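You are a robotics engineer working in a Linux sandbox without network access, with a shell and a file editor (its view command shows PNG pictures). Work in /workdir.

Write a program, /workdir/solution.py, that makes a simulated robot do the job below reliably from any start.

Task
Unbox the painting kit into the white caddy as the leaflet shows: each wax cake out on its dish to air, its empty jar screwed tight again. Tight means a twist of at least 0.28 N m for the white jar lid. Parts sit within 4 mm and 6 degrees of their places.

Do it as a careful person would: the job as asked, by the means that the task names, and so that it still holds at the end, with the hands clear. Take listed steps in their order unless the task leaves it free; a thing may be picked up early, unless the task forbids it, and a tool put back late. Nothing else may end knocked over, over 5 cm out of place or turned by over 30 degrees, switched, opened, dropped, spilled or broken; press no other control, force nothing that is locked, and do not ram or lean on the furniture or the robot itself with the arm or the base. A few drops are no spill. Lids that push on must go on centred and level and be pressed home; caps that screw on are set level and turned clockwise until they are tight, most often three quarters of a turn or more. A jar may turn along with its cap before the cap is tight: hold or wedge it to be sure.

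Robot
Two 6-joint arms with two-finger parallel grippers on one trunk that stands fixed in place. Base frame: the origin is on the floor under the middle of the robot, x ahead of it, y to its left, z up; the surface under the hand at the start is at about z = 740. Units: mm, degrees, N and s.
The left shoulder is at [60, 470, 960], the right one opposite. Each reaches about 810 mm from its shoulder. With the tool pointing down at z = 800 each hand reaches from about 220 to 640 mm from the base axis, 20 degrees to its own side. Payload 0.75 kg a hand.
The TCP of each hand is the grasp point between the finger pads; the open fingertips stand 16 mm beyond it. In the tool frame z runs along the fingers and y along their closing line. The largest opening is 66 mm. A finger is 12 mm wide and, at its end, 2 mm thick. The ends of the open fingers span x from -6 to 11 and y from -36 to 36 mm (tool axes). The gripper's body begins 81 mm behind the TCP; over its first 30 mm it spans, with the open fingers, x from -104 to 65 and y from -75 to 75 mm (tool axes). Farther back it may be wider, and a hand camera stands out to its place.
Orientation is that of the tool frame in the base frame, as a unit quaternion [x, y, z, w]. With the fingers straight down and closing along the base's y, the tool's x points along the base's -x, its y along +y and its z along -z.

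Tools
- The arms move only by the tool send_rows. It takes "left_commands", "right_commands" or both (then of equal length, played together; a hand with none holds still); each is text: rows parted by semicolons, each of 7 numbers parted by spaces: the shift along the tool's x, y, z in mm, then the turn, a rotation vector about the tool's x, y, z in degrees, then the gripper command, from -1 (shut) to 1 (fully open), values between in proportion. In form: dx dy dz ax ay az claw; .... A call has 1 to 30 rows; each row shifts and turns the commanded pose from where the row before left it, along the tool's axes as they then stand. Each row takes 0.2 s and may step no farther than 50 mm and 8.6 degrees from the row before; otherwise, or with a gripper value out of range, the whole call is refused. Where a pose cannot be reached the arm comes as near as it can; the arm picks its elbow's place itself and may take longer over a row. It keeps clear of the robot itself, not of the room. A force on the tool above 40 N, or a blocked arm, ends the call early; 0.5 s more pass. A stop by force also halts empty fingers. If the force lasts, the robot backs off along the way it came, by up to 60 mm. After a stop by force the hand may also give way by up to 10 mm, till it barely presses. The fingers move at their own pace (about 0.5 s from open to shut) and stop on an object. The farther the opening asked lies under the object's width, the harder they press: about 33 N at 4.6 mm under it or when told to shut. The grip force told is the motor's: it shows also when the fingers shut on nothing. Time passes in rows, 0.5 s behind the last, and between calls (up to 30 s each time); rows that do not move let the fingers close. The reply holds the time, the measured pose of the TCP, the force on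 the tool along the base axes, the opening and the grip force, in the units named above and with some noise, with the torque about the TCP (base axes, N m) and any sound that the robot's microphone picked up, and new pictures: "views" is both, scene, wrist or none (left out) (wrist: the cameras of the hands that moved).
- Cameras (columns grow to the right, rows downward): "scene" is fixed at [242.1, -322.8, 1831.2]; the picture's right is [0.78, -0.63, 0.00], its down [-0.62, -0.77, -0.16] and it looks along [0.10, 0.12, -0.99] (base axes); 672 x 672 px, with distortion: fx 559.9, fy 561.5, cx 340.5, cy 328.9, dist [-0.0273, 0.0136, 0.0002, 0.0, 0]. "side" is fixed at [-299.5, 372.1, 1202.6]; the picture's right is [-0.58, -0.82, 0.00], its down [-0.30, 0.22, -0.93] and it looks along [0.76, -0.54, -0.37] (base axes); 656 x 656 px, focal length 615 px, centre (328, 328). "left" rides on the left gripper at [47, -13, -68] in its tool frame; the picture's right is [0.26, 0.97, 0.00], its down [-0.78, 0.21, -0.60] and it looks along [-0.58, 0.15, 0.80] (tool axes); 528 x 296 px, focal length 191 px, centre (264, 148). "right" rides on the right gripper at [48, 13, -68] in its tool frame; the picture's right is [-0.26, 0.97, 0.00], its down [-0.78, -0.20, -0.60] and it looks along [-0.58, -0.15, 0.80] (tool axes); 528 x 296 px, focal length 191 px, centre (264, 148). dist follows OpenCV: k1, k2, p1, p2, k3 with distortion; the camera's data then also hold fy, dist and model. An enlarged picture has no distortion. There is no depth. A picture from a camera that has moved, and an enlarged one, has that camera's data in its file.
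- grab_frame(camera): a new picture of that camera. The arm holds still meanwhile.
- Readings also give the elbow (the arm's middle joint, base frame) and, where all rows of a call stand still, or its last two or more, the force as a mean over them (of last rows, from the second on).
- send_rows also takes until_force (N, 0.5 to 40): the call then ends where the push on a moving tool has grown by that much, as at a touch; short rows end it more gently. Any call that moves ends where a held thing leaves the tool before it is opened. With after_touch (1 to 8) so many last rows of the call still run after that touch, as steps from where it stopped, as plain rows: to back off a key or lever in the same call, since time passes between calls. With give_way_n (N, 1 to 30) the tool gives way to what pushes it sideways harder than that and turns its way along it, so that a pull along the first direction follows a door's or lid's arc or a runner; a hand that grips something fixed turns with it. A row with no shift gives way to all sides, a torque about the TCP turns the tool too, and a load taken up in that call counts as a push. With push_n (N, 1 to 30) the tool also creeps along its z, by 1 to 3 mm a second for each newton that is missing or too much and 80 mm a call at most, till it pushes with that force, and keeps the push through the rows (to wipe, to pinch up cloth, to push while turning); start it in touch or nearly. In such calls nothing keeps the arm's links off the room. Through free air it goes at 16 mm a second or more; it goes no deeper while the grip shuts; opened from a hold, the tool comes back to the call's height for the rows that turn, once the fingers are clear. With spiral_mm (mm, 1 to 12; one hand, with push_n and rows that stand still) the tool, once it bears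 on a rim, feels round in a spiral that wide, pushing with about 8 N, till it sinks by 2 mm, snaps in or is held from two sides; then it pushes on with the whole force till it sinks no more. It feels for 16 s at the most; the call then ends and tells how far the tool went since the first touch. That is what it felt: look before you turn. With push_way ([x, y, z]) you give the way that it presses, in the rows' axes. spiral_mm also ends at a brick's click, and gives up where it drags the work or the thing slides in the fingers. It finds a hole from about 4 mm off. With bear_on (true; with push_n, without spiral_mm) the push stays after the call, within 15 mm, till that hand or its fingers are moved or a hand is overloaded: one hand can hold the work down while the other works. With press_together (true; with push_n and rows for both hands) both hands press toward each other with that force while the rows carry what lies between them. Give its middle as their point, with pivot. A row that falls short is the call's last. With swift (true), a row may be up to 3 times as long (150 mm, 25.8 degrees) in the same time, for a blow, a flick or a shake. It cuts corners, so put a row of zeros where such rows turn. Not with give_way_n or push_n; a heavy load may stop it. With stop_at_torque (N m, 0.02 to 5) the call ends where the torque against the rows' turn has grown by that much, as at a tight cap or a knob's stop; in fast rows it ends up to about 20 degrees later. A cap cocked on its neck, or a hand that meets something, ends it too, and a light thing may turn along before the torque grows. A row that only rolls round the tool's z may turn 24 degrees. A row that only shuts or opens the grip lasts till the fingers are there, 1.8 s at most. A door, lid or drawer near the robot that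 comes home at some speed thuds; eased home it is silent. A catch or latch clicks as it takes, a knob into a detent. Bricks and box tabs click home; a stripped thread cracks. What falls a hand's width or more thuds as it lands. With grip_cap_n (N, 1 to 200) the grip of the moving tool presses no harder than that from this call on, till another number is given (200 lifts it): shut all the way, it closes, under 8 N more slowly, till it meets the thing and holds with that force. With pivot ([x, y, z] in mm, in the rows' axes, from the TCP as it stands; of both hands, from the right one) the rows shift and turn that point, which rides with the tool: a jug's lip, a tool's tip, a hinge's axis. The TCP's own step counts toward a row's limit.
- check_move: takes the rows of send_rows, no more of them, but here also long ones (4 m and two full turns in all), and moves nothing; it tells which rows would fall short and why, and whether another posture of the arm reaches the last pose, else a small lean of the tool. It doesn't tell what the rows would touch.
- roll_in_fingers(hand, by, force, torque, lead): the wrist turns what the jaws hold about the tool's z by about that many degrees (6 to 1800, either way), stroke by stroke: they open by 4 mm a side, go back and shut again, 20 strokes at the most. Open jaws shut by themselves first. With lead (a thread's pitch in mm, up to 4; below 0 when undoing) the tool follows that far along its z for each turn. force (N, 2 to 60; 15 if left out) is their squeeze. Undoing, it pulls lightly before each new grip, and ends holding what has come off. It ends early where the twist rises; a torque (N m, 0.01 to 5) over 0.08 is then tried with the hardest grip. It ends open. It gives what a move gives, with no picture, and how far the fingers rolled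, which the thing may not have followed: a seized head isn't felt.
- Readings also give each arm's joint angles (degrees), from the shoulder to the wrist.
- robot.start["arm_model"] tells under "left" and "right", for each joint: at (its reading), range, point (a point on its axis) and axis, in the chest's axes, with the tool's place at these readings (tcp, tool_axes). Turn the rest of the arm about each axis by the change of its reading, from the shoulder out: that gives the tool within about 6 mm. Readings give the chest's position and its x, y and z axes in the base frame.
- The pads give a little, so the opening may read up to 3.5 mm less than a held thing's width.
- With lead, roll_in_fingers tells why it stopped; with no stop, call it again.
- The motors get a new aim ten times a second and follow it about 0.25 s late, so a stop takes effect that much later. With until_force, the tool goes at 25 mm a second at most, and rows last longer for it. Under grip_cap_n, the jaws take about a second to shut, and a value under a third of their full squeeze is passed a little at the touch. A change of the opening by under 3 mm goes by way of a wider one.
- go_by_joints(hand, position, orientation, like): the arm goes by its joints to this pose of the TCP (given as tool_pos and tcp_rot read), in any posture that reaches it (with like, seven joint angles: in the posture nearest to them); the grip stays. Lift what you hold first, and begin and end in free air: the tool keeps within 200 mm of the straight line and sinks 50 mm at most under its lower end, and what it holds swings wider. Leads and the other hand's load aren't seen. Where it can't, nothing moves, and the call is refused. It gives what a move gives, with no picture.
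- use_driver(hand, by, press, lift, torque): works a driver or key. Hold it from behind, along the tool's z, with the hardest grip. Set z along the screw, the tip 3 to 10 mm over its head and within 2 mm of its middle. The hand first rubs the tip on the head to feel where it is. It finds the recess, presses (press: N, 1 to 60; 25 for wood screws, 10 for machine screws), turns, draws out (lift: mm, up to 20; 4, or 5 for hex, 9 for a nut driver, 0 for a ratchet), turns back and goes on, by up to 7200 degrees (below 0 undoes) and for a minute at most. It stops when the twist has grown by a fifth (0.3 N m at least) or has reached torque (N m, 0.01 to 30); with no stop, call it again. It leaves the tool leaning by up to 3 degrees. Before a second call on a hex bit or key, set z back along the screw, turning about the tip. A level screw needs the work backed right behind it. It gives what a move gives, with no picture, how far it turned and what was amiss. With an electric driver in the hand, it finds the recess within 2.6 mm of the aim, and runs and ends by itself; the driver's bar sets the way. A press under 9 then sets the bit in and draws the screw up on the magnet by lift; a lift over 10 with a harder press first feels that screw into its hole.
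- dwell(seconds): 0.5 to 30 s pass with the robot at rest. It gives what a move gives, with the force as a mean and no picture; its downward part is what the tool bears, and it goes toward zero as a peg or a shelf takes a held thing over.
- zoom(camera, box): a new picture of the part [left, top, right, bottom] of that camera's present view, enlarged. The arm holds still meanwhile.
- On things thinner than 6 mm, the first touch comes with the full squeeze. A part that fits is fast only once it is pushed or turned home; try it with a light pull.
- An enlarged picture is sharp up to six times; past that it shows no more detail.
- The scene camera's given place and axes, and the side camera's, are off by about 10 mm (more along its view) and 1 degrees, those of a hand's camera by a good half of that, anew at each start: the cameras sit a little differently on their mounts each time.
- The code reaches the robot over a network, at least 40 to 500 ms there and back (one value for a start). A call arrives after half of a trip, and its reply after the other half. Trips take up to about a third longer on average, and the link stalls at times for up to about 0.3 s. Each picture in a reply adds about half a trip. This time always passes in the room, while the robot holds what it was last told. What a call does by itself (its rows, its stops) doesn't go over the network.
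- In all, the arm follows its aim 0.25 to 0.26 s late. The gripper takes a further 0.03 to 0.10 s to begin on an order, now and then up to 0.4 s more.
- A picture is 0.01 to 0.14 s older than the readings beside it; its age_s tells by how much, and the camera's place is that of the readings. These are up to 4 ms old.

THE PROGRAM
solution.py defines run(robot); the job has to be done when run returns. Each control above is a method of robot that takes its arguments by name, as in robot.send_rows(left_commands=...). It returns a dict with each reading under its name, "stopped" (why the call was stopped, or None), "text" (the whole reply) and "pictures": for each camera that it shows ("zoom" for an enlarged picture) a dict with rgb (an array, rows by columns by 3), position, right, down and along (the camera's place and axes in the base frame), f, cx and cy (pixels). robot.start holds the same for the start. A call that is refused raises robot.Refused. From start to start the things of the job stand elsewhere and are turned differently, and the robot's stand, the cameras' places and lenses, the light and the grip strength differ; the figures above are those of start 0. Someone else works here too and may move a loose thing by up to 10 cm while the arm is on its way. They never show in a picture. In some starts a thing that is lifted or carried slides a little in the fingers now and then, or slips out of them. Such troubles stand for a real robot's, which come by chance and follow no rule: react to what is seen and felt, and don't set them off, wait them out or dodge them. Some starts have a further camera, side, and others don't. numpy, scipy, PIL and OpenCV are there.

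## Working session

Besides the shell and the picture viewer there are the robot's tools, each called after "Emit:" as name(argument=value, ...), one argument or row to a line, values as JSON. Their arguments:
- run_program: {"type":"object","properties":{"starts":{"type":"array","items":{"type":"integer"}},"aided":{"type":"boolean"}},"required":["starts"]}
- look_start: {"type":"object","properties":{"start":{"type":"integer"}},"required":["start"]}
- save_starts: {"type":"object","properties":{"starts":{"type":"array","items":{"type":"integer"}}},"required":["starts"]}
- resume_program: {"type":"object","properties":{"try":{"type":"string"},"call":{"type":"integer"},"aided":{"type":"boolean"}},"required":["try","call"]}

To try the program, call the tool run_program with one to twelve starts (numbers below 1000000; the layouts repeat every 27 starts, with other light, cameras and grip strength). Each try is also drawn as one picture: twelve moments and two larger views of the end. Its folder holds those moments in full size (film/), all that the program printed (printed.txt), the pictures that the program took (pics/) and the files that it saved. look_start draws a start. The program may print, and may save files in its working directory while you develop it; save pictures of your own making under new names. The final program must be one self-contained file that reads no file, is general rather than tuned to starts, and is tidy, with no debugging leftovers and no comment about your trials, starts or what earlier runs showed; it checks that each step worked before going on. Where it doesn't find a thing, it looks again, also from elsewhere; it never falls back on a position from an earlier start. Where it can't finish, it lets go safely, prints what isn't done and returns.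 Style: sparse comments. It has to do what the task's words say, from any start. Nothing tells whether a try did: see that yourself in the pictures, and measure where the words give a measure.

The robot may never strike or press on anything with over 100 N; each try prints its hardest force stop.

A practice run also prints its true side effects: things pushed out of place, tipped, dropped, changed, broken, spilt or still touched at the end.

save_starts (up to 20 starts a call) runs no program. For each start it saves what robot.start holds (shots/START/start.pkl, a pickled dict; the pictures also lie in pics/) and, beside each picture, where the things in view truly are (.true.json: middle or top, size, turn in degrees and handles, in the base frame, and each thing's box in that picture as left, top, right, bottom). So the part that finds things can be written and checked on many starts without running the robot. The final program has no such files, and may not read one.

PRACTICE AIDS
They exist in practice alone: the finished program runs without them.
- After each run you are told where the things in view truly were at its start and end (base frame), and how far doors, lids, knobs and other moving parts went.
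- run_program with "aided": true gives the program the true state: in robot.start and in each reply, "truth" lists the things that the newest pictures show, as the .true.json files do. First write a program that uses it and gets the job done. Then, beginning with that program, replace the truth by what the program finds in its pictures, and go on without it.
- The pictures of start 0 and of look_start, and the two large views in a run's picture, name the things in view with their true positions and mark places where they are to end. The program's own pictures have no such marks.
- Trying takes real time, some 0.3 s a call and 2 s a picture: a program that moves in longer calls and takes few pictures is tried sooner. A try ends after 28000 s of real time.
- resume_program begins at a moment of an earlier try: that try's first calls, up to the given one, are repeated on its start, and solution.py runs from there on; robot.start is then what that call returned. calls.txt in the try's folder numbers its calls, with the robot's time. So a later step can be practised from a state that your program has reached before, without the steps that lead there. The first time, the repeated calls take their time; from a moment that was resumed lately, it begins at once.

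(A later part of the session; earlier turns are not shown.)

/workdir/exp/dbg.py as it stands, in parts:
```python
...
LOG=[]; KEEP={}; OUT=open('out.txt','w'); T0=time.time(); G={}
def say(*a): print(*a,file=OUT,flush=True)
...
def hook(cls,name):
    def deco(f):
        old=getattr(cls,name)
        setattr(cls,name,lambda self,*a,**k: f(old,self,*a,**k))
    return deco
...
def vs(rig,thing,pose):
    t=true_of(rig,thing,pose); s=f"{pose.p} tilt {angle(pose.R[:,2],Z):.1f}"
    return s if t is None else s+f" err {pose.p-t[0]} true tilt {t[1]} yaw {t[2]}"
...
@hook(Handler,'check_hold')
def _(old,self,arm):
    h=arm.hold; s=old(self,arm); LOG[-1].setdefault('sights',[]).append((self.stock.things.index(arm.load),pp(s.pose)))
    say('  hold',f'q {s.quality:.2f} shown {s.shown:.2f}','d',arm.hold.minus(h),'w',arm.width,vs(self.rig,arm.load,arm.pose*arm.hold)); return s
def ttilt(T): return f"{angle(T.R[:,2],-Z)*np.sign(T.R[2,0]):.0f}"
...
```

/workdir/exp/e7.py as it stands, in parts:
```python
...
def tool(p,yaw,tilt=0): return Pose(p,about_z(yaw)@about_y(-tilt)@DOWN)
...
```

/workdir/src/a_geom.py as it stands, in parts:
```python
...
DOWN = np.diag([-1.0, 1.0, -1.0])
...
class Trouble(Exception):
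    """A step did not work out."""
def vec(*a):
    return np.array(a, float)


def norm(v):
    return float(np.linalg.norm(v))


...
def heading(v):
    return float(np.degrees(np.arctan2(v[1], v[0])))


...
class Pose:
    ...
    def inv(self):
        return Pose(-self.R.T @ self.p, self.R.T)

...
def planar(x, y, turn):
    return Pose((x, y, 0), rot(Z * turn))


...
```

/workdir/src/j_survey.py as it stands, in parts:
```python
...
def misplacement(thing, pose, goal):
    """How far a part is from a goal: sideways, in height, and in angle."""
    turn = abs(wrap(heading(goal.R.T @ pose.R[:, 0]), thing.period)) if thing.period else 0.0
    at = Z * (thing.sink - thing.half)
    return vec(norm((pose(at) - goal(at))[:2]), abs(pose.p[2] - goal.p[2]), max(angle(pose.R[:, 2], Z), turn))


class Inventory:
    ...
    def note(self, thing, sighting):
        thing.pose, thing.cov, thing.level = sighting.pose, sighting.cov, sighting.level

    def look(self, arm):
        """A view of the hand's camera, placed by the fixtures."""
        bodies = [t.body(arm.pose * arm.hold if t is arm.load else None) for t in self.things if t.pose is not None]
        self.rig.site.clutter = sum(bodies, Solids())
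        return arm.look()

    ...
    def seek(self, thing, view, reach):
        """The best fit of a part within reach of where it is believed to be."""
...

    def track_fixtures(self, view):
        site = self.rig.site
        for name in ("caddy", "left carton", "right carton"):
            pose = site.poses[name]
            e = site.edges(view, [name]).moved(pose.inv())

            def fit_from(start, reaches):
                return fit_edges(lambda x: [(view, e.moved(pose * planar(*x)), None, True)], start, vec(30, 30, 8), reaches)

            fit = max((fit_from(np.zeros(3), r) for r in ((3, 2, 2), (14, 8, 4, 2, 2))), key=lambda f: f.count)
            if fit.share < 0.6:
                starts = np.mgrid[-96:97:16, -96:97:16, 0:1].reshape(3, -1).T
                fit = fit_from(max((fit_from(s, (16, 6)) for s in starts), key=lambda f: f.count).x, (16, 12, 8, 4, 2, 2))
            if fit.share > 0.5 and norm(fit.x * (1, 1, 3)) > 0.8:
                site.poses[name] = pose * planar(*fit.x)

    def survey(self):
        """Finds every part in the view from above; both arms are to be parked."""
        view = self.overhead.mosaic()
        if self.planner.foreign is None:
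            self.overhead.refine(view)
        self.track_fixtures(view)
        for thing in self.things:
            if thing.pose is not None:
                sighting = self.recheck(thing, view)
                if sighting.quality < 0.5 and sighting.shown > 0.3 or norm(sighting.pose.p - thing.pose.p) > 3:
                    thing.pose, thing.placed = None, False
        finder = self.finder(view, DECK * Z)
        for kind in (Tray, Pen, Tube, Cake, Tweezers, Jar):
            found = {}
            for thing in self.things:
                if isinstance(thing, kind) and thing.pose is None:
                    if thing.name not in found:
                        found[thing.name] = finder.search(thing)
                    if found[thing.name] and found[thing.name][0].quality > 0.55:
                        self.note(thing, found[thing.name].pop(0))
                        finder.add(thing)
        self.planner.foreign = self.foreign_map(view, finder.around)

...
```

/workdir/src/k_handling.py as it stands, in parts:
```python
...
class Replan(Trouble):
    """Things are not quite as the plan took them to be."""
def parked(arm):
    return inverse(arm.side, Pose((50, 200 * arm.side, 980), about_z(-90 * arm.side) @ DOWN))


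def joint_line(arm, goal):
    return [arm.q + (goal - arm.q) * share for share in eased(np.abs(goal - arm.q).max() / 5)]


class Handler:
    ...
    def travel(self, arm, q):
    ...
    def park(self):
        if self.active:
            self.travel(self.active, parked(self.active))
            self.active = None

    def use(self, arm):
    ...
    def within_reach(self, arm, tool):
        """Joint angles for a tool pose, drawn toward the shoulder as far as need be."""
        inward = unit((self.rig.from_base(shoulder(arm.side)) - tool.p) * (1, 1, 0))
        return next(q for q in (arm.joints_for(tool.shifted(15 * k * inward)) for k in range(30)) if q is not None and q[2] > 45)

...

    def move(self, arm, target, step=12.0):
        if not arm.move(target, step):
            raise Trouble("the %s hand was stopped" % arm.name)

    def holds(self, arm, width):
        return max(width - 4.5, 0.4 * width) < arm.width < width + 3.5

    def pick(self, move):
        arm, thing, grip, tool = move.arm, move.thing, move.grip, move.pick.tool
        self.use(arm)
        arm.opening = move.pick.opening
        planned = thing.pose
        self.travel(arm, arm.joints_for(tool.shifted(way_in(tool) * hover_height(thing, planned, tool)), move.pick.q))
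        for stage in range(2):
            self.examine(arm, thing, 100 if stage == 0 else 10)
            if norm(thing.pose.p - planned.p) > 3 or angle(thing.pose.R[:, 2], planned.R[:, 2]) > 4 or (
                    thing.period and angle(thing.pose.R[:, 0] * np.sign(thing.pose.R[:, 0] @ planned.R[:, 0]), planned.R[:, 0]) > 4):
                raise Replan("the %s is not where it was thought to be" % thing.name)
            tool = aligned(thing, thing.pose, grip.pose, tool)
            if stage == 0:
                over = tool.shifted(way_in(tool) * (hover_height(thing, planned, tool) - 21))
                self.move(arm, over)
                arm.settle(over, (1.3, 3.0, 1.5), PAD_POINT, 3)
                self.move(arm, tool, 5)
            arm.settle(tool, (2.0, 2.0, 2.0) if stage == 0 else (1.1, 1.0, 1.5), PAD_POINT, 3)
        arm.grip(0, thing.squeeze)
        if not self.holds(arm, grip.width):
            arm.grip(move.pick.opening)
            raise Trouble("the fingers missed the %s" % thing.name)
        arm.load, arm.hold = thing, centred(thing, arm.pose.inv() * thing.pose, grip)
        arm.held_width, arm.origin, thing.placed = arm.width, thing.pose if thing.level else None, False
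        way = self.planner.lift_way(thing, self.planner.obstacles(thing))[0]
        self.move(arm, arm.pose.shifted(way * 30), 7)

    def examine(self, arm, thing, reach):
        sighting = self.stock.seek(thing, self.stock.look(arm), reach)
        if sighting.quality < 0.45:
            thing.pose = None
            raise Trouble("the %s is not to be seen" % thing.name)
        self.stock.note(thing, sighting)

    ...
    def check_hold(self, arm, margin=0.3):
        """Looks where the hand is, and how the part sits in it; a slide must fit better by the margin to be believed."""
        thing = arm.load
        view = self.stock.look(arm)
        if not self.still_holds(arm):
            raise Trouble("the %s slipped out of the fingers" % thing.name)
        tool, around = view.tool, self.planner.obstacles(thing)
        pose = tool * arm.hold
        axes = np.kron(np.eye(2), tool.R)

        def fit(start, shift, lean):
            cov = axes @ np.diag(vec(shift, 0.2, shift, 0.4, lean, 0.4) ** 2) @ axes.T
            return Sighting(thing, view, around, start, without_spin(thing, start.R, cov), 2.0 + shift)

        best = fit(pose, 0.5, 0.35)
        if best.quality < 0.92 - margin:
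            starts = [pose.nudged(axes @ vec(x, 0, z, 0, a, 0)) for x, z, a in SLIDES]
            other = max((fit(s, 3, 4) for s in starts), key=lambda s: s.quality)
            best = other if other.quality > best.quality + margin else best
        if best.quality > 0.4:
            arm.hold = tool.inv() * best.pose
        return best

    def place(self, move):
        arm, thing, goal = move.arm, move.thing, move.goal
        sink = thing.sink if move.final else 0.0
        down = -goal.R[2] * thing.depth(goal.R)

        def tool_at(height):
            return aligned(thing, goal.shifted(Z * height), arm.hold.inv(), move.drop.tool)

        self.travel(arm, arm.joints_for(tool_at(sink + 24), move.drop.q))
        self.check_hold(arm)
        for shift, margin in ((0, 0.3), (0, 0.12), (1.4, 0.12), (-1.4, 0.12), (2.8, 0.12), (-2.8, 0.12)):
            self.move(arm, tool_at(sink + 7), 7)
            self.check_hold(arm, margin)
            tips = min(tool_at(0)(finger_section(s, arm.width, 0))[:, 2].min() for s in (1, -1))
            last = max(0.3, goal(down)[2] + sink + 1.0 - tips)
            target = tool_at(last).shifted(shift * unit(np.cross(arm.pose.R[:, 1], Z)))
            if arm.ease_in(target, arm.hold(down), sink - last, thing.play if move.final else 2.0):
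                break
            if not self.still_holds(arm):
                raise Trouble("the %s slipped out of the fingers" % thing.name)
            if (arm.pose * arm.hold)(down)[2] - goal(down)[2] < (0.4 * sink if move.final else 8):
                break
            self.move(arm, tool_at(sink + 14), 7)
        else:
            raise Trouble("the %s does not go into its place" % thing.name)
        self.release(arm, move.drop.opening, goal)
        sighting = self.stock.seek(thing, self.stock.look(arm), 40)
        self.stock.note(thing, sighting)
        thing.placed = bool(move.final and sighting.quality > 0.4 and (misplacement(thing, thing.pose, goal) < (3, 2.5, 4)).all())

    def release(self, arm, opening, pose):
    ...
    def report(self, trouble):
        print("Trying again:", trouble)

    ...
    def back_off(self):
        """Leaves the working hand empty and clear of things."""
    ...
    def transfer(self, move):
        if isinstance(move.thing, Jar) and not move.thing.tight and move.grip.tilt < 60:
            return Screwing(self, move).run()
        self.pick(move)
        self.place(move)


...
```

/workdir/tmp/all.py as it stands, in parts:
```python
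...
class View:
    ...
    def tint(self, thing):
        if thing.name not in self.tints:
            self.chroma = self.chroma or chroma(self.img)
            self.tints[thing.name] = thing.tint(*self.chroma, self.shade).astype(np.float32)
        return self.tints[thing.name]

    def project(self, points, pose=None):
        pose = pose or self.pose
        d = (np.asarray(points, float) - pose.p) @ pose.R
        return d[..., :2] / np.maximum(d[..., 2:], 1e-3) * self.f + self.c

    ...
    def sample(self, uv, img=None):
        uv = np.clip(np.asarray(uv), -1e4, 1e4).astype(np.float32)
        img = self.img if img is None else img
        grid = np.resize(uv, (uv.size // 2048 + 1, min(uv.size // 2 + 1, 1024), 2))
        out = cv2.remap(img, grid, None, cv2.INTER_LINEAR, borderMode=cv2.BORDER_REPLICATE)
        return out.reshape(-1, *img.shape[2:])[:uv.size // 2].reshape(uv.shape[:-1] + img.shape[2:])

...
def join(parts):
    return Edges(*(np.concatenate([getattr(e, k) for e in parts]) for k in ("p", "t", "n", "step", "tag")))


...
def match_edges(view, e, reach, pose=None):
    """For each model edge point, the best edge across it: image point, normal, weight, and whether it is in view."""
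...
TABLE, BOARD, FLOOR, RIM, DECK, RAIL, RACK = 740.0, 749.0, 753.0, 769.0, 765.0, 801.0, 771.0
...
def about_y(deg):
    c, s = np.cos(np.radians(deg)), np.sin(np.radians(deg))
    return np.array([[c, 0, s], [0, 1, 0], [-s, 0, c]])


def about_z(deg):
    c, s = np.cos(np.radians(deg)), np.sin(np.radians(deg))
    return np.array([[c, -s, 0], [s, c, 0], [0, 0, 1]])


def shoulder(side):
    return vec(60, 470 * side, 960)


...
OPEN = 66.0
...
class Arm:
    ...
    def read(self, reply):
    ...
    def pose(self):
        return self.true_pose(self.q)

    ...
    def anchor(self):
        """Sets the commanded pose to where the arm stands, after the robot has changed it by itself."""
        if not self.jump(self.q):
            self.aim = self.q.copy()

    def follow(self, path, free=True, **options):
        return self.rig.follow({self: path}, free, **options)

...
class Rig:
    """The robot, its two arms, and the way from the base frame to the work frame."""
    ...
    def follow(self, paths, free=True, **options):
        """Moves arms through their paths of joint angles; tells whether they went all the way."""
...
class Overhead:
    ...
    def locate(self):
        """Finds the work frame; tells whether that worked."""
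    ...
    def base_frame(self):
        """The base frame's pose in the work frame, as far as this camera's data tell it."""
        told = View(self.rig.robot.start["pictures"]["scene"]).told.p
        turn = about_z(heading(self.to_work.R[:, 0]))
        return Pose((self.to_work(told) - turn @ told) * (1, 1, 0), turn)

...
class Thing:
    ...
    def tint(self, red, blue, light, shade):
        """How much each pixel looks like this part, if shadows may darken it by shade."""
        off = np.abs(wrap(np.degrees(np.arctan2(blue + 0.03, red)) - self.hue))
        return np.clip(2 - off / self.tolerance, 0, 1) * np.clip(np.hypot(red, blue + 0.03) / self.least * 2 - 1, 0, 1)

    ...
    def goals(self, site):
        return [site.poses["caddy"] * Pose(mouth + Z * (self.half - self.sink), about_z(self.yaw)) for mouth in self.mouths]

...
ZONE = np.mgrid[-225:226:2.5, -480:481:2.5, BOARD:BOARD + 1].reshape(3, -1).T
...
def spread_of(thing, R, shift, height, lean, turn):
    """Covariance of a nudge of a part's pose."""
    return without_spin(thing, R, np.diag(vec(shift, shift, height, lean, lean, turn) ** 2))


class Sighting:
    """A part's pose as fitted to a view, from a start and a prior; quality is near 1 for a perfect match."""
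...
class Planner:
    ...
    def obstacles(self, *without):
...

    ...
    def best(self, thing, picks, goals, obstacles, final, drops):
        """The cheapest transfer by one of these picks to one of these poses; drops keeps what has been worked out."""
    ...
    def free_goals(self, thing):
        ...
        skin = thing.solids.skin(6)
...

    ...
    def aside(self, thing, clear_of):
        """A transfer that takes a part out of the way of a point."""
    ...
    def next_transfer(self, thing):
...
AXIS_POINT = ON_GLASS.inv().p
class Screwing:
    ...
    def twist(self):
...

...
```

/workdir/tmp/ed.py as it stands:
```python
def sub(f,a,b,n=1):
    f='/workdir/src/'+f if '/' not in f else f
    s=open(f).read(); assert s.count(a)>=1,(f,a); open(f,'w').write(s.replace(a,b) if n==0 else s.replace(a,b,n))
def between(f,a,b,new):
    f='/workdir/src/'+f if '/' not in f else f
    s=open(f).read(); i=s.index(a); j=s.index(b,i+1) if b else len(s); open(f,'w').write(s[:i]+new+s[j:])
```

```bash
cd /workdir; cat > src/m_job.py <<'E'


# ---------------------------------------------------------------- the job

class Job:
    def __init__(self, robot):
        self.rig = Rig(robot)
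        self.stock = Inventory(self.rig)
        self.hands = Handler(self.rig, self.stock)

    def begin(self):
        arms = self.rig.arms.values()
        for arm in arms:
            arm.anchor()
        if not any(self.rig.follow({arm: joint_line(arm, parked(arm)) for arm in arms}) for _ in range(2)):
            raise Trouble("the arms could not clear the view")
        if not any(self.stock.overhead.locate() for _ in range(3)):
            raise Trouble("the caddy is not to be seen")
        self.stock.survey()
        self.rig.from_base = self.stock.overhead.base_frame()

    def survey(self):
        self.hands.park()
        self.stock.survey()

    def attempt(self, step, *arguments):
        """Runs a step; if it fails, frees the hands and looks at everything afresh."""
        try:
            step(*arguments)
            return True
        except Replan as trouble:
            self.hands.report(trouble)
            return True
        except (Trouble, self.rig.robot.Refused) as trouble:
            self.hands.report(trouble)
            self.hands.back_off()
            self.survey()
            return False

    def advance(self, thing):
        move = self.stock.planner.next_transfer(thing)
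        if move is None:
            self.hands.inspect(thing)
            move = self.stock.planner.next_transfer(thing)
        if move is None:
            raise Trouble("there is no way to take the %s to its place" % thing.name)
        self.hands.transfer(move)

    def set_aside(self, thing):
        move = self.stock.planner.aside(thing, thing.pose.p) or self.stock.planner.next_transfer(thing)
        if move is None:
            raise Trouble("there is no way to lift the %s" % thing.name)
        self.hands.transfer(move)

    def find(self, thing):
        """Looks for a missing part from above, from close by, and, if it is a cake, in the jars and under the trays."""
        self.survey()
        if thing.pose is None:
            self.attempt(self.hands.sweep, thing)
        for cover in [t for t in self.stock.things if isinstance(t, (Jar, Tray)) and isinstance(thing, Cake)]:
            for _ in range(3):
                unchecked = not cover.tight if isinstance(cover, Jar) else not cover.level
                if thing.pose is None and cover.pose is not None and unchecked and self.attempt(self.set_aside, cover):
                    self.survey()

    def put_away(self, thing):
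        failures = 0
        for _ in range(12):
            if thing.pose is None:
                self.find(thing)
            if thing.placed or thing.pose is None or failures > 3:
                return
            failures += not self.attempt(self.advance, thing)

    def run(self):
        self.begin()
        for _ in range(3):
            for thing in self.stock.things:
                self.put_away(thing)
            self.survey()
            if all(thing.placed for thing in self.stock.things):
                return

    def let_go(self):
        for step in (self.hands.back_off, self.hands.park):
            try:
                step()
            except (Trouble, self.rig.robot.Refused) as trouble:
                print("Could not clear the hand:", trouble)
E
cat > src/z_main.py <<'E'


def run(robot):
    job = Job(robot)
    try:
        job.run()
    except (Trouble, robot.Refused) as trouble:
        print("Giving up:", trouble)
    finally:
        job.let_go()
    left = [thing.name for thing in job.stock.things if not thing.placed]
    print("Not done: " + ", ".join(left) if left else "All parts are in the caddy, and both lids are tight.")
E
cat > tmp/x.py <<'E'
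exec(open('/workdir/tmp/ed.py').read())
between('k_handling.py','    def move(self, arm, target','    def holds(','''    def peer(self, arm, point):
        """A close view of a point, from the side of the arm's shoulder."""
        self.use(arm)
        arm.opening = OPEN
        R = about_z(heading(self.rig.from_base(shoulder(arm.side)) - point)) @ about_y(26) @ DOWN
        self.travel(arm, self.within_reach(arm, Pose(vec(*point[:2], 770) - R @ (-11, 0, 160), R)))
        return self.stock.look(arm)

    def nearer_arm(self, point):
        return min(self.rig.arms.values(), key=lambda arm: norm(self.rig.from_base(shoulder(arm.side)) - point))

    def inspect(self, thing):
        """Takes a close look at a part and at what lies next to it."""
        view = self.peer(self.nearer_arm(thing.pose.p), thing.pose.p)
        self.examine(thing, view, 100)
        self.stock.review_neighbours(thing, view)

    def sweep(self, thing):
        """Searches the table with the hands' cameras."""
        for y, x in itertools.product((340, 170, 0, -170, -340), (-110, 110)):
            point = vec(x, y, BOARD)
            finder = self.stock.finder(self.peer(self.nearer_arm(point), point), point)
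            found = finder.find(thing, ZONE[np.linalg.norm(ZONE - point, axis=1) < 175], 6)
            if found and found[0].quality > 0.62:
                return self.stock.note(thing, found[0])

    def move(self, arm, target, step=12.0):
        if not arm.move(target, step):
            raise Trouble("the %s hand was stopped" % arm.name)

''')
sub('k_handling.py','''            self.examine(arm, thing, 100 if stage == 0 else 10)
''','''            self.examine(thing, self.stock.look(arm), 100 if stage == 0 else 10)
            if stage == 0 and self.stock.is_home(thing):
                thing.placed = True
                raise Replan("the %s is in its place already" % thing.name)
''')
sub('k_handling.py','''    def examine(self, arm, thing, reach):
        sighting = self.stock.seek(thing, self.stock.look(arm), reach)''','''    def examine(self, thing, view, reach):
        sighting = self.stock.seek(thing, view, reach)''')
sub('k_handling.py','''        thing.placed = bool(move.final and sighting.quality > 0.4 and (misplacement(thing, thing.pose, goal) < (3, 2.5, 4)).all())
''','''        if sighting.quality < 0.4:
            thing.pose = None
            raise Trouble("the %s is not where it was put" % thing.name)
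        thing.placed = self.stock.is_home(thing)
''')
sub('k_handling.py','''        self.check_hold(arm)
        for shift''','''        if not self.stock.shows_caddy(self.check_hold(arm)) and move.final:
            raise Trouble("the caddy is not where it was")
        for shift''')
sub('k_handling.py','''            arm.hold = tool.inv() * best.pose
        return best
''','''            arm.hold = tool.inv() * best.pose
        view.sighting = best
        return view
''')
sub('j_survey.py','''    def look(self, arm):''','''    def is_home(self, thing):
        at_goal = any((misplacement(thing, thing.pose, goal) < (3, 2.5, 4)).all() for goal in thing.goals(self.rig.site))
        return at_goal and (not isinstance(thing, Jar) or thing.tight)

    def shows_caddy(self, view):
        edges = self.rig.site.edges(view, ["caddy"], 4)
        weight, seen = match_edges(view, edges, 1.5)[2:] if len(edges) else (np.zeros(0), np.zeros(0))
        return (weight > 0.3).sum() > max(0.5 * seen.sum(), 12)

    def look(self, arm):''')
sub('j_survey.py','''    def track_fixtures(''','''    def review_neighbours(self, thing, view):
        for other in self.things:
            if other is not thing and other.pose is not None and not other.placed and norm(other.pose.p - thing.pose.p) < 90:
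                sighting = self.seek(other, view, 15)
                if sighting.quality > 0.6 and sighting.shown > 0.6:
                    self.note(other, sighting)

    def track_fixtures(''')
sub('j_survey.py','''                site.poses[name] = pose * planar(*fit.x)
''','''                site.poses[name] = pose * planar(*fit.x)
                for thing in self.things:
                    if thing.placed and name == "caddy":
                        thing.pose = site.poses[name] * pose.inv() * thing.pose
''')
sub('j_survey.py','''        finder = self.finder(view, DECK * Z)
''','''        lost_jars = [t for t in self.things if isinstance(t, Jar) and t.pose is None]
        for jar in lost_jars:
            jar.tight = all(j.tight for j in lost_jars)
        for thing in self.things:
            for goal in self.planner.free_goals(thing) if thing.pose is None else ():
                sighting = Sighting(thing, view, self.planner.obstacles(), goal, spread_of(thing, goal.R, 1, 1, 1, 1), 2, True)
                if sighting.quality > 0.6:
                    self.note(thing, sighting)
        finder = self.finder(view, DECK * Z)
''')
sub('exp/dbg.py','''def _(old,self,arm):
    h=arm.hold; s=old(self,arm); LOG''','''def _(old,self,arm,*a):
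    h=arm.hold; v=old(self,arm,*a); s=v.sighting; LOG''')
sub('exp/dbg.py','''vs(self.rig,arm.load,arm.pose*arm.hold)); return s''','''vs(self.rig,arm.load,arm.pose*arm.hold)); return v''')
E
python3 tmp/x.py
cat >> exp/dbg.py <<'E'
@hook(Screwing,'strain')
def _(old,self):
    n=len(LOG); r=old(self); k=self.turner.name; h=self.holder.name; z=self.turner.told.R[:,2]
    say('  strain',r,'w',self.turner.width,[(round(e['q'][k][5].item(),1),round(-(np.array(e['r'][k+'_ft_torque'])@z).item(),2),round((np.array(e['r'][h+'_ft_torque'])@z).item(),2)) for e in LOG[n-1:] if k+'_ft_torque' in e['r'] and h+'_ft_torque' in e['r']]); return r
@hook(Screwing,'roll')
def _(old,self,*a,**k):
    r=old(self,*a,**k); say('  roll',len(LOG),np.round(a,1),k,r,'q5',self.turner.q[5].round(1),'tw',round(self.twist(),2),'w',self.turner.width,'rel',((self.holder.pose*self.holder.hold).inv()*self.turner.pose)(AXIS_POINT),'F',self.turner.force); return r
@hook(Screwing,'gap')
def _(old,self):
    r=old(self); say('  gap',len(LOG),round(r,1),self.turner.force,self.holder.force); return r
@hook(Screwing,'cake_inside')
def _(old,self):
    r=old(self); uv=self.view.project((self.holder.pose*self.holder.hold)(np.mgrid[-9:10:3,-9:10:3,-8:-7].reshape(3,-1).T))
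    say('  inside',r and r.name,[round(float(self.view.sample(uv,self.view.tint(t)).mean()),2) for t in self.stock.things[:2]],self.view.sample(uv).mean(0),'q',self.holder.q.round(),self.turner.q.round()); return r
E
cat > exp/full.py <<'E'
_run=run
@guarded
def run(robot):
    _run(robot)
    job=G['job']; say('END',job.rig.time,len(LOG),[t.name for t in job.stock.things if not t.placed])
E
cat > exp/e12.py <<'E'
@guarded
def run(robot):
    job=Job(robot); job.begin()
    cake=job.stock.things[1]
    if cake.pose is None:
        jar=min(job.stock.things[2:4],key=lambda j:norm(j.pose.p-vec(-100,234,768)))
        job.attempt(job.set_aside,jar); job.put_away(cake)
    else:
        for th in job.stock.things[2:4]: job.put_away(th)
    job.survey()
E
./build.sh exp/dbg.py exp/e12.py; sed -i 's/^def between(f,a,b,new):/def between(f,a,b,new):/' tmp/ed.py; cat build.sh
```

```text
#!/bin/bash
# build.sh [extra files]: solution.py = src/[a-y]_*.py + extras (default src/z_main.py)
cd /workdir; cat src/[a-y]_*.py ${@:-src/z_main.py} > solution.py
```

Emit:
run_program(
  starts=[29,42],
  aided=true,
)

```text
start 29: the program ran to its end; ended at 250 s after 143 calls; force stops 0; side effects: none; picture: runs/020_start29/film.png
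truly, at the start (base frame, mm): wax jar middle [321.0, 178.0, 767.0], turned 61.0 degrees; pink wax cake middle [315.0, 275.0, 758.0], turned -90.0 degrees; lilac sorting tray middle [415.0, 168.0, 761.0], turned 90.0 degrees; pink placing pen middle [377.0, -283.0, 778.0], turned 90.0 degrees; pink drill tube middle [545.0, -215.0, 776.0], turned 161.0 degrees; wax jar middle [291.0, 36.0, 763.0], turned -109.0 degrees; blue wax cake middle [320.0, 178.0, 762.0], turned -18.0 degrees; lilac sorting tray middle [492.0, 243.0, 761.0], turned 78.0 degrees; blue placing pen middle [377.0, -393.0, 778.0], turned 90.0 degrees; blue drill tube middle [569.0, -342.0, 767.0], turned -141.0 degrees; guarded tweezers middle [377.0, -337.0, 774.0], turned 90.0 degrees; white jar lid middle [321.0, 178.0, 778.0], turned 61.0 degrees; white jar lid middle [291.0, 36.0, 774.0], turned -109.0 degrees; white desk caddy middle [420.0, -55.0, 775.0], turned -90.0 degrees; purple kit carton middle [395.0, 227.0, 759.0], turned -90.0 degrees; unboxing project board middle [395.0, -55.0, 744.0], turned -90.0 degrees
truly, at the end (base frame, mm): wax jar middle [296.0, -54.0, 768.0], turned 148.0 degrees; pink wax cake middle [315.0, 275.0, 758.0], turned -90.0 degrees; lilac sorting tray middle [415.0, 168.0, 761.0], turned 90.0 degrees; pink placing pen middle [377.0, -282.0, 778.0], turned 90.0 degrees; pink drill tube middle [545.0, -215.0, 776.0], turned 161.0 degrees; wax jar middle [289.0, 42.0, 763.0], turned -110.0 degrees; blue wax cake middle [359.0, -92.0, 766.0], turned 60.0 degrees; lilac sorting tray middle [492.0, 243.0, 761.0], turned 78.0 degrees; blue placing pen middle [377.0, -392.0, 778.0], turned 90.0 degrees; blue drill tube middle [569.0, -342.0, 767.0], turned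 -141.0 degrees; guarded tweezers middle [377.0, -337.0, 774.0], turned 90.0 degrees; white jar lid middle [321.0, 181.0, 759.0], turned -145.0 degrees; white jar lid middle [289.0, 42.0, 774.0], turned -110.0 degrees; purple kit carton middle [395.0, 227.0, 759.0], turned -90.0 degrees; upturned carton top middle [395.0, -337.0, 763.0], turned -90.0 degrees; unboxing project board middle [395.0, -55.0, 744.0], turned -90.0 degrees

start 42: the program ran to its end; ended at 230 s after 128 calls; force stops 0; side effects: none; picture: runs/020_start42/film.png
truly, at the start (base frame, mm): wax jar middle [308.0, 243.0, 767.0], turned -23.0 degrees; pink wax cake middle [316.0, 278.0, 758.0], turned -92.0 degrees; lilac sorting tray middle [400.0, 227.0, 761.0], turned -90.0 degrees; pink placing pen middle [377.0, -283.0, 778.0], turned 90.0 degrees; pink drill tube middle [570.0, -333.0, 767.0], turned -175.0 degrees; wax jar middle [565.0, 1.0, 760.0], turned -139.0 degrees; blue wax cake middle [315.0, 179.0, 758.0], turned -90.0 degrees; lilac sorting tray middle [491.0, 238.0, 761.0], turned 77.0 degrees; blue placing pen middle [377.0, -393.0, 778.0], turned 90.0 degrees; blue drill tube middle [592.0, -248.0, 752.0], turned 91.0 degrees; guarded tweezers middle [377.0, -337.0, 774.0], turned 90.0 degrees; white jar lid middle [308.0, 243.0, 778.0], turned -23.0 degrees; white jar lid middle [570.0, 1.0, 770.0], turned -139.0 degrees; upturned carton top middle [395.0, -337.0, 763.0], turned -90.0 degrees; purple kit carton middle [395.0, 227.0, 759.0], turned -90.0 degrees; white desk caddy middle [420.0, -55.0, 775.0], turned -90.0 degrees
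truly, at the end (base frame, mm): wax jar middle [358.0, 51.0, 771.0], turned 144.0 degrees; pink wax cake middle [316.0, 278.0, 758.0], turned -92.0 degrees; lilac sorting tray middle [400.0, 227.0, 761.0], turned -90.0 degrees; pink placing pen middle [377.0, -283.0, 778.0], turned 90.0 degrees; pink drill tube middle [570.0, -333.0, 767.0], turned -175.0 degrees; wax jar middle [360.0, -159.0, 771.0], turned -132.0 degrees; blue wax cake middle [315.0, 179.0, 758.0], turned -90.0 degrees; lilac sorting tray middle [491.0, 238.0, 761.0], turned 77.0 degrees; blue placing pen middle [377.0, -393.0, 778.0], turned 90.0 degrees; blue drill tube middle [592.0, -248.0, 752.0], turned 91.0 degrees; guarded tweezers middle [377.0, -337.0, 774.0], turned 90.0 degrees; white jar lid middle [358.0, 51.0, 782.0], turned 144.0 degrees; white jar lid middle [360.0, -159.0, 782.0], turned -132.0 degrees; purple kit carton middle [395.0, 227.0, 759.0], turned -90.0 degrees; upturned carton top middle [395.0, -337.0, 763.0], turned -90.0 degrees; unboxing project board middle [395.0, -55.0, 744.0], turned -90.0 degrees
```

```bash
cd /workdir; for s in 29 42; do echo == $s; grep -v "^  look\|^     \|settle" runs/020_start$s/out.txt | cut -c1-260 | head -70; done
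```

```text
== 29
SURVEY 11 t 6.2 C [420. -55.   0.] []
TRANSFER 11 t 6.2 real 46 jar left 12 12 [-99.05 233.33 768.49] -> [-55.  337.  768.5]  0+0 q [ 42.  24. 116.  18.  35. 109.] [ 28.  29. 107.   7.  55.  23.]
  grip 13 (40,) 40.0 0.1 F [-3.4 -4.6 -1.1]
  grip 15 (66.0,) 66.0 0.1 F [-1.  -1.1 -1.1]
  grip 22 (40,) 40.0 0.0 F [-4.   6.9 -1.4]
  grip 24 (66.0,) 66.0 0.1 F [-2.9  3.9 -1.2]
  seek jar q 0.91 shown 1.00 tint 1.00 [-98.3  233.95 768.49] tilt 0.1 err [ 0.7   0.94 -0.01] true tilt 0 yaw 61.0 
  seek jar q 0.90 shown 0.92 tint 1.00 [-98.68 233.73 768.27] tilt 0.2 err [ 0.32  0.72 -0.23] true tilt 0 yaw 61.0 
  grip 37 (0, 20) 41.7 18.2 F [-1.   0.1  0.6]
  grip 39 (0, 200) 41.3 30.0 F [ 0.3 -1.  -3. ]
  hold q 0.74 shown 0.72 d [ 0.2  -0.03 -0.17 -0.06 -0.09 -0.01] w 41.5 [-139.11   54.35  943.28] tilt 84.7 err [ 0.87 -0.14  1.15] true tilt 84 yaw -177.0
  inside blue wax cake [0.0, 0.68] [68.84 76.54 84.3 ] q [ 55.  16. 126. -46. -43. -16.] [ 46.  27. 130. -45. -78. -23.]
  roll 49 [185.3   7.5] {} True q5 161.9 tw -0.02 w 56.0 rel [  3.32  -1.12 -29.18] F [0.  1.  1.7]
  grip 57 (0, 200) 36.5 30.6 F [2.2 2.9 0.4]
  roll 58 [-20.   2.] {} True q5 146.8 tw -0.36 w 36.5 rel [1.33 0.53 0.38] F [-1.7  1.3  0.6]
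  roll 60 [-308.8    7.    -2.6] {} True q5 -162.2 tw -0.03 w 36.5 rel [ 1.47  0.55 -2.22] F [-2.6  0.6  2.2]
  gap 60 2.2 [-2.6  0.6  2.2] [ 0.6 -2.5 -0.4]
  gap 61 2.4 [ 1.7 14.9 -3.7] [ -1.5 -10.5   0.1]
  grip 63 (48,) 47.5 0.0 F [0.3 0.1 1.5]
  roll 65 [324.6   7.5] {} True q5 162.1 tw 0.05 w 47.5 rel [ 3.76  3.1  -3.07] F [-1.5 -2.7  2.2]
  grip 70 (0, 200) 36.8 31.2 F [-0.2 -0.8  0.6]
  roll 71 [-20.   2.] {} True q5 143.5 tw -0.06 w 36.8 rel [ 1.59  1.12 -0.18] F [-0.7  1.2 -0.3]
  roll 73 [-305.5    7.    -2.5] {} True q5 -162.5 tw 0.03 w 36.8 rel [ 0.57  1.2  -5.35] F [-2.  -2.2  2.1]
  gap 73 5.4 [-2.  -2.2  2.1] [ 0.9 -0.8 -0.5]
  gap 74 19.5 [ 2.3  2.  -3.8] [-0.6 -0.7 -0.1]
   ! 75 send_rows ['heard: thud']
   ! 77 send_rows ["right hand out of reach, approached as far as the arm can: row 28 (row 28: the arm would meet the robot's body; short by 3.0 mm and 4.0 degrees)"]
   ! 79 send_rows ['heard: thud']
  grip 79 (56,) 55.8 0.0 F [-0.3 -0.2  0.8]
TROUBLE 79 Trouble the right arm cannot reach that far
  hold q 0.77 shown 0.72 d [0.11 0.09 0.18 0.06 0.03 0.01] w 41.3 [-99.46 234.83 792.07] tilt 0.6 err [ 29.53 143.83  27.57] true tilt 0 yaw -109.0
  hold q 0.82 shown 0.72 d [-0.01  0.02  0.15  0.04  0.06  0.01] w 41.3 [-98.68 234.74 773.72] tilt 0.1 err [ 30.32 143.74   9.22] true tilt 0 yaw -109.0
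  ease True (-0.3, 2.0) (-0.0 1.1 5.0 F0) (-0.3 -0.4 3.2 F1) (0.9 -1.1 2.2 F2) (0.2 1.1 0.5 F1)
  grip 89 (54.3,) 54.3 0.0 F [-0.2 -0.4  1.6]
  seek jar q 0.87 shown 1.00 tint 1.00 [-99.44 229.05 752.39] tilt 33.4 err [ 29.47 137.23 -11.86] true tilt 0 yaw -109.0 LEANS
SURVEY 99 t 194.9 C [420. -55.   0.] []
TRANSFER 99 t 194.9 real 343 blue wax cake right 0 0 [-142.62   60.85  754.  ] -> [-61. -36. 766.] final 0+1 q [66. 49. 70. -1. 61. -4.] [52. 40. 85. -1. 56. 52.]
  seek blue wax cake q 0.94 shown 1.00 tint 1.00 [-142.69   61.06  753.97] tilt 0.0 err [ 0.31  0.06 -0.03] true tilt 0 yaw 128.0 
  seek blue wax cake q 0.88 shown 0.90 tint 1.00 [-139.42   61.71  754.05] tilt 0.1 err [-0.42 -0.29  0.05] true tilt 0 yaw 128.0 
TROUBLE 112 Replan the blue wax cake is not where it was thought to be
TRANSFER 112 t 217.2 real 374 blue wax cake right 0 0 [-139.42   61.71  754.05] -> [-61. -36. 766.] final 0+1 q [65. 49. 69. -1. 62. -3.] [52. 40. 84. -1. 56. 52.]
  seek blue wax cake q 0.91 shown 0.98 tint 0.99 [-139.07   61.78  754.01] tilt 0.1 err [-0.07 -0.22  0.01] true tilt 0 yaw 128.0 
  seek blue wax cake q 0.89 shown 1.00 tint 1.00 [-139.14   61.55  753.98] tilt 0.1 err [-0.14 -0.45 -0.02] true tilt 0 yaw 128.0 
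  grip 123 (0, 5) 27.9 3.4 F [1.5 2.8 0.1]
  hold q 0.79 shown 0.65 d [-0.16 -0.02 -0.04 -0.01  0.03  0.  ] w 27.9 [-64.74 -39.53 783.4 ] tilt 1.2 err [ 0.26 -0.53 -0.6 ] true tilt 1 yaw 60.0
  hold q 0.57 shown 0.65 d [-0.12 -0.   -0.03 -0.01  0.02  0.  ] w 27.9 [-62.24 -38.63 772.01] tilt 0.8 err [-0.24  0.37  0.01] true tilt 1 yaw 60.0
  ease True (np.float64(3.0185120349347017), 1.2) (-1.1 -2.6 5.1 F0) (0.1 2.9 5.2 F1) (-1.5 -2.2 1.2 F2) (2.1 1.0 2.1 F0) (0.0 -1.2 -1.2 F2)
  grip 133 (41,) 40.8 0.2 F [-0.8 -0.4  3.9]
  seek blue wax cake q 0.96 shown 0.82 tint 1.00 [-61.74 -36.84 765.92] tilt 0.1 err [-0.74  0.16 -0.08] true tilt 0 yaw 60.0 
  => placed [1.12 0.08 0.05]
SURVEY 143 t 248.8 C [420. -55.   0.] []
real 439.62898445129395
== 42
SURVEY 11 t 6.1 C [420. -55.   0.] []
TRANSFER 11 t 6.1 real 44 jar left 12 12 [-112.47  297.93  768.5 ] -> [-61.  105.  772.5] final 0+0 q [ 37.  23. 117.  12.  49.  41.] [  60.   41.   82.  -13.   52. -113.]
  grip 13 (40,) 40.0 0.0 F [-3.  -1.7 -0.5]
  grip 15 (66.0,) 65.9 0.0 F [-2.  -2.4 -0.2]
  grip 22 (40,) 40.0 0.1 F [ 2.2 -3.3  1.7]
  grip 24 (66.0,) 65.9 0.1 F [ 1.5 -3.   1.4]
  seek jar q 0.95 shown 1.00 tint 1.00 [-112.19  298.44  768.62] tilt 0.0 err [-0.19  0.44  0.12] true tilt 0 yaw -23.0 
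  seek jar q 0.92 shown 0.92 tint 1.00 [-112.28  298.34  768.47] tilt 0.1 err [-0.29  0.34 -0.03] true tilt 0 yaw -23.0 
  grip 35 (0, 20) 42.0 19.0 F [-0.5  0.2  3. ]
  grip 37 (0, 200) 41.9 24.4 F [ 0.5  0.2 -2.3]
  hold q 0.89 shown 0.68 d [ 0.19  0.03  0.2   0.01 -0.01  0.  ] w 41.9 [-140.53   55.28  944.31] tilt 84.7 err [-0.55  0.78  0.17] true tilt 84 yaw -180.0
  inside None [0.0, 0.0] [108.01 101.49  89.88] q [ 54.  15. 128. -36. -47. -28.] [ 47.  28. 130. -43. -80. -33.]
  grip 51 (0, 200) 37.0 25.2 F [-0.4 -2.  -0.1]
  strain True w 37.0 [(-31.6, -0.02, -0.06), (-30.9, 0.21, 0.11), (-30.3, 0.31, 0.26), (-29.8, 0.41, 0.33), (-29.4, 0.42, 0.44)]
  grip 56 (56,) 55.9 0.0 F [-0.3 -1.4  0. ]
  hold q 0.92 shown 0.68 d [-0.03  0.02  0.36  0.02  0.06  0.01] w 41.9 [-60.16 106.12 802.93] tilt 0.0 err [-0.16  0.12 -0.57] true tilt 0 yaw 145.0
  hold q 0.89 shown 0.68 d [-0.05  0.03  0.23  0.02  0.04  0.01] w 41.9 [-61.1  105.32 786.86] tilt 0.3 err [-0.1   0.33 -0.64] true tilt 1 yaw 145.0
  ease True (7.7, 0.4) (-0.2 0.4 14.1 F0) (0.2 0.3 11.7 F2) (-0.2 0.8 10.0 F2) (-0.7 1.2 7.6 F2) (-0.0 -1.0 6.2 F1) (-1.0 0.7 2.1 F2) (-0.7 0.7 -0.2 F2)
  grip 73 (55,) 54.9 0.1 F [-1.7  3.7  1.1]
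  seek jar q 0.97 shown 1.00 tint 1.00 [-61.61 105.66 772.26] tilt 0.1 err [ 0.39 -0.34 -0.24] true tilt 0 yaw 144.0 
  => placed [0.9  0.24 0.08]
TRANSFER 75 t 133.2 real 214 jar left 40 52 [145.82  56.07 761.18] -> [ -61.  -105.   772.5] final 9+2 q [ 36.  61.  53.  38.  33. 148.] [ 72.  59.  62. -64.  26. -98.]
  seek jar q 0.82 shown 1.00 tint 1.00 [145.98  56.57 761.94] tilt 23.2 err [0.39 0.6  0.56] true tilt 23 yaw -139.0 LEANS
  seek jar q 0.83 shown 0.87 tint 1.00 [145.74  56.16 761.33] tilt 23.5 err [ 0.15  0.17 -0.05] true tilt 23 yaw -139.0 LEANS
  grip 85 (0, 20) 42.3 18.7 F [-4.4  3.2  3.1]
  grip 87 (0, 200) 42.1 24.6 F [ 4.1 -4.4 -3.4]
  hold q 0.88 shown 0.74 d [-0.17 -0.01  0.17 -0.01 -0.05 -0.01] w 42.1 [-137.1    56.14  945.23] tilt 85.2 err [-0.1  -0.36  0.11] true tilt 85 yaw -1.0
  inside None [0.0, 0.0] [82.08 77.48 67.94] q [ 64.  10. 107.   2.  24. -35.] [ 47.  27. 129. -44. -79.  -5.]
  grip 98 (0, 200) 37.0 24.7 F [-1.2 -3.3  0.8]
  strain True w 37.0 [(-3.3, 0.07, 0.02), (-3.1, 0.24, 0.15), (-2.7, 0.47, 0.36), (-2.5, 0.43, 0.34)]
  grip 102 (56,) 56.0 0.0 F [-1.8 -1.4  1.3]
  hold q 0.82 shown 0.74 d [-0.1  -0.02 -0.14 -0.04  0.05 -0.05] w 42.1 [ -62.39 -104.42  803.33] tilt 0.1 err [-0.39  0.58 -0.17] true tilt 1 yaw -131.0
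  hold q 0.89 shown 0.74 d [-0.   -0.03 -0.05 -0.03  0.02 -0.04] w 42.1 [ -61.33 -103.9   787.4 ] tilt 0.3 err [-0.33  0.1  -0.1 ] true tilt 1 yaw -131.0
  ease True (7.7, 0.4) (-0.1 1.2 14.4 F0) (-0.4 0.6 12.4 F2) (-0.2 0.5 8.9 F3) (0.0 -1.0 9.1 F3) (-0.3 -0.5 6.8 F1) (-0.1 -0.4 5.1 F2) (0.3 0.8 0.1 F3)
  grip 117 (55,) 55.2 0.1 F [-2.2  3.7  1.1]
  seek jar q 0.85 shown 0.95 tint 1.00 [ -60.21 -104.35  772.42] tilt 0.0 err [-0.21 -0.35 -0.08] true tilt 0 yaw -132.0 
  => placed [1.02 0.08 0.03]
SURVEY 128 t 228.6 C [420. -55.   0.] []
real 365.1918432712555
```

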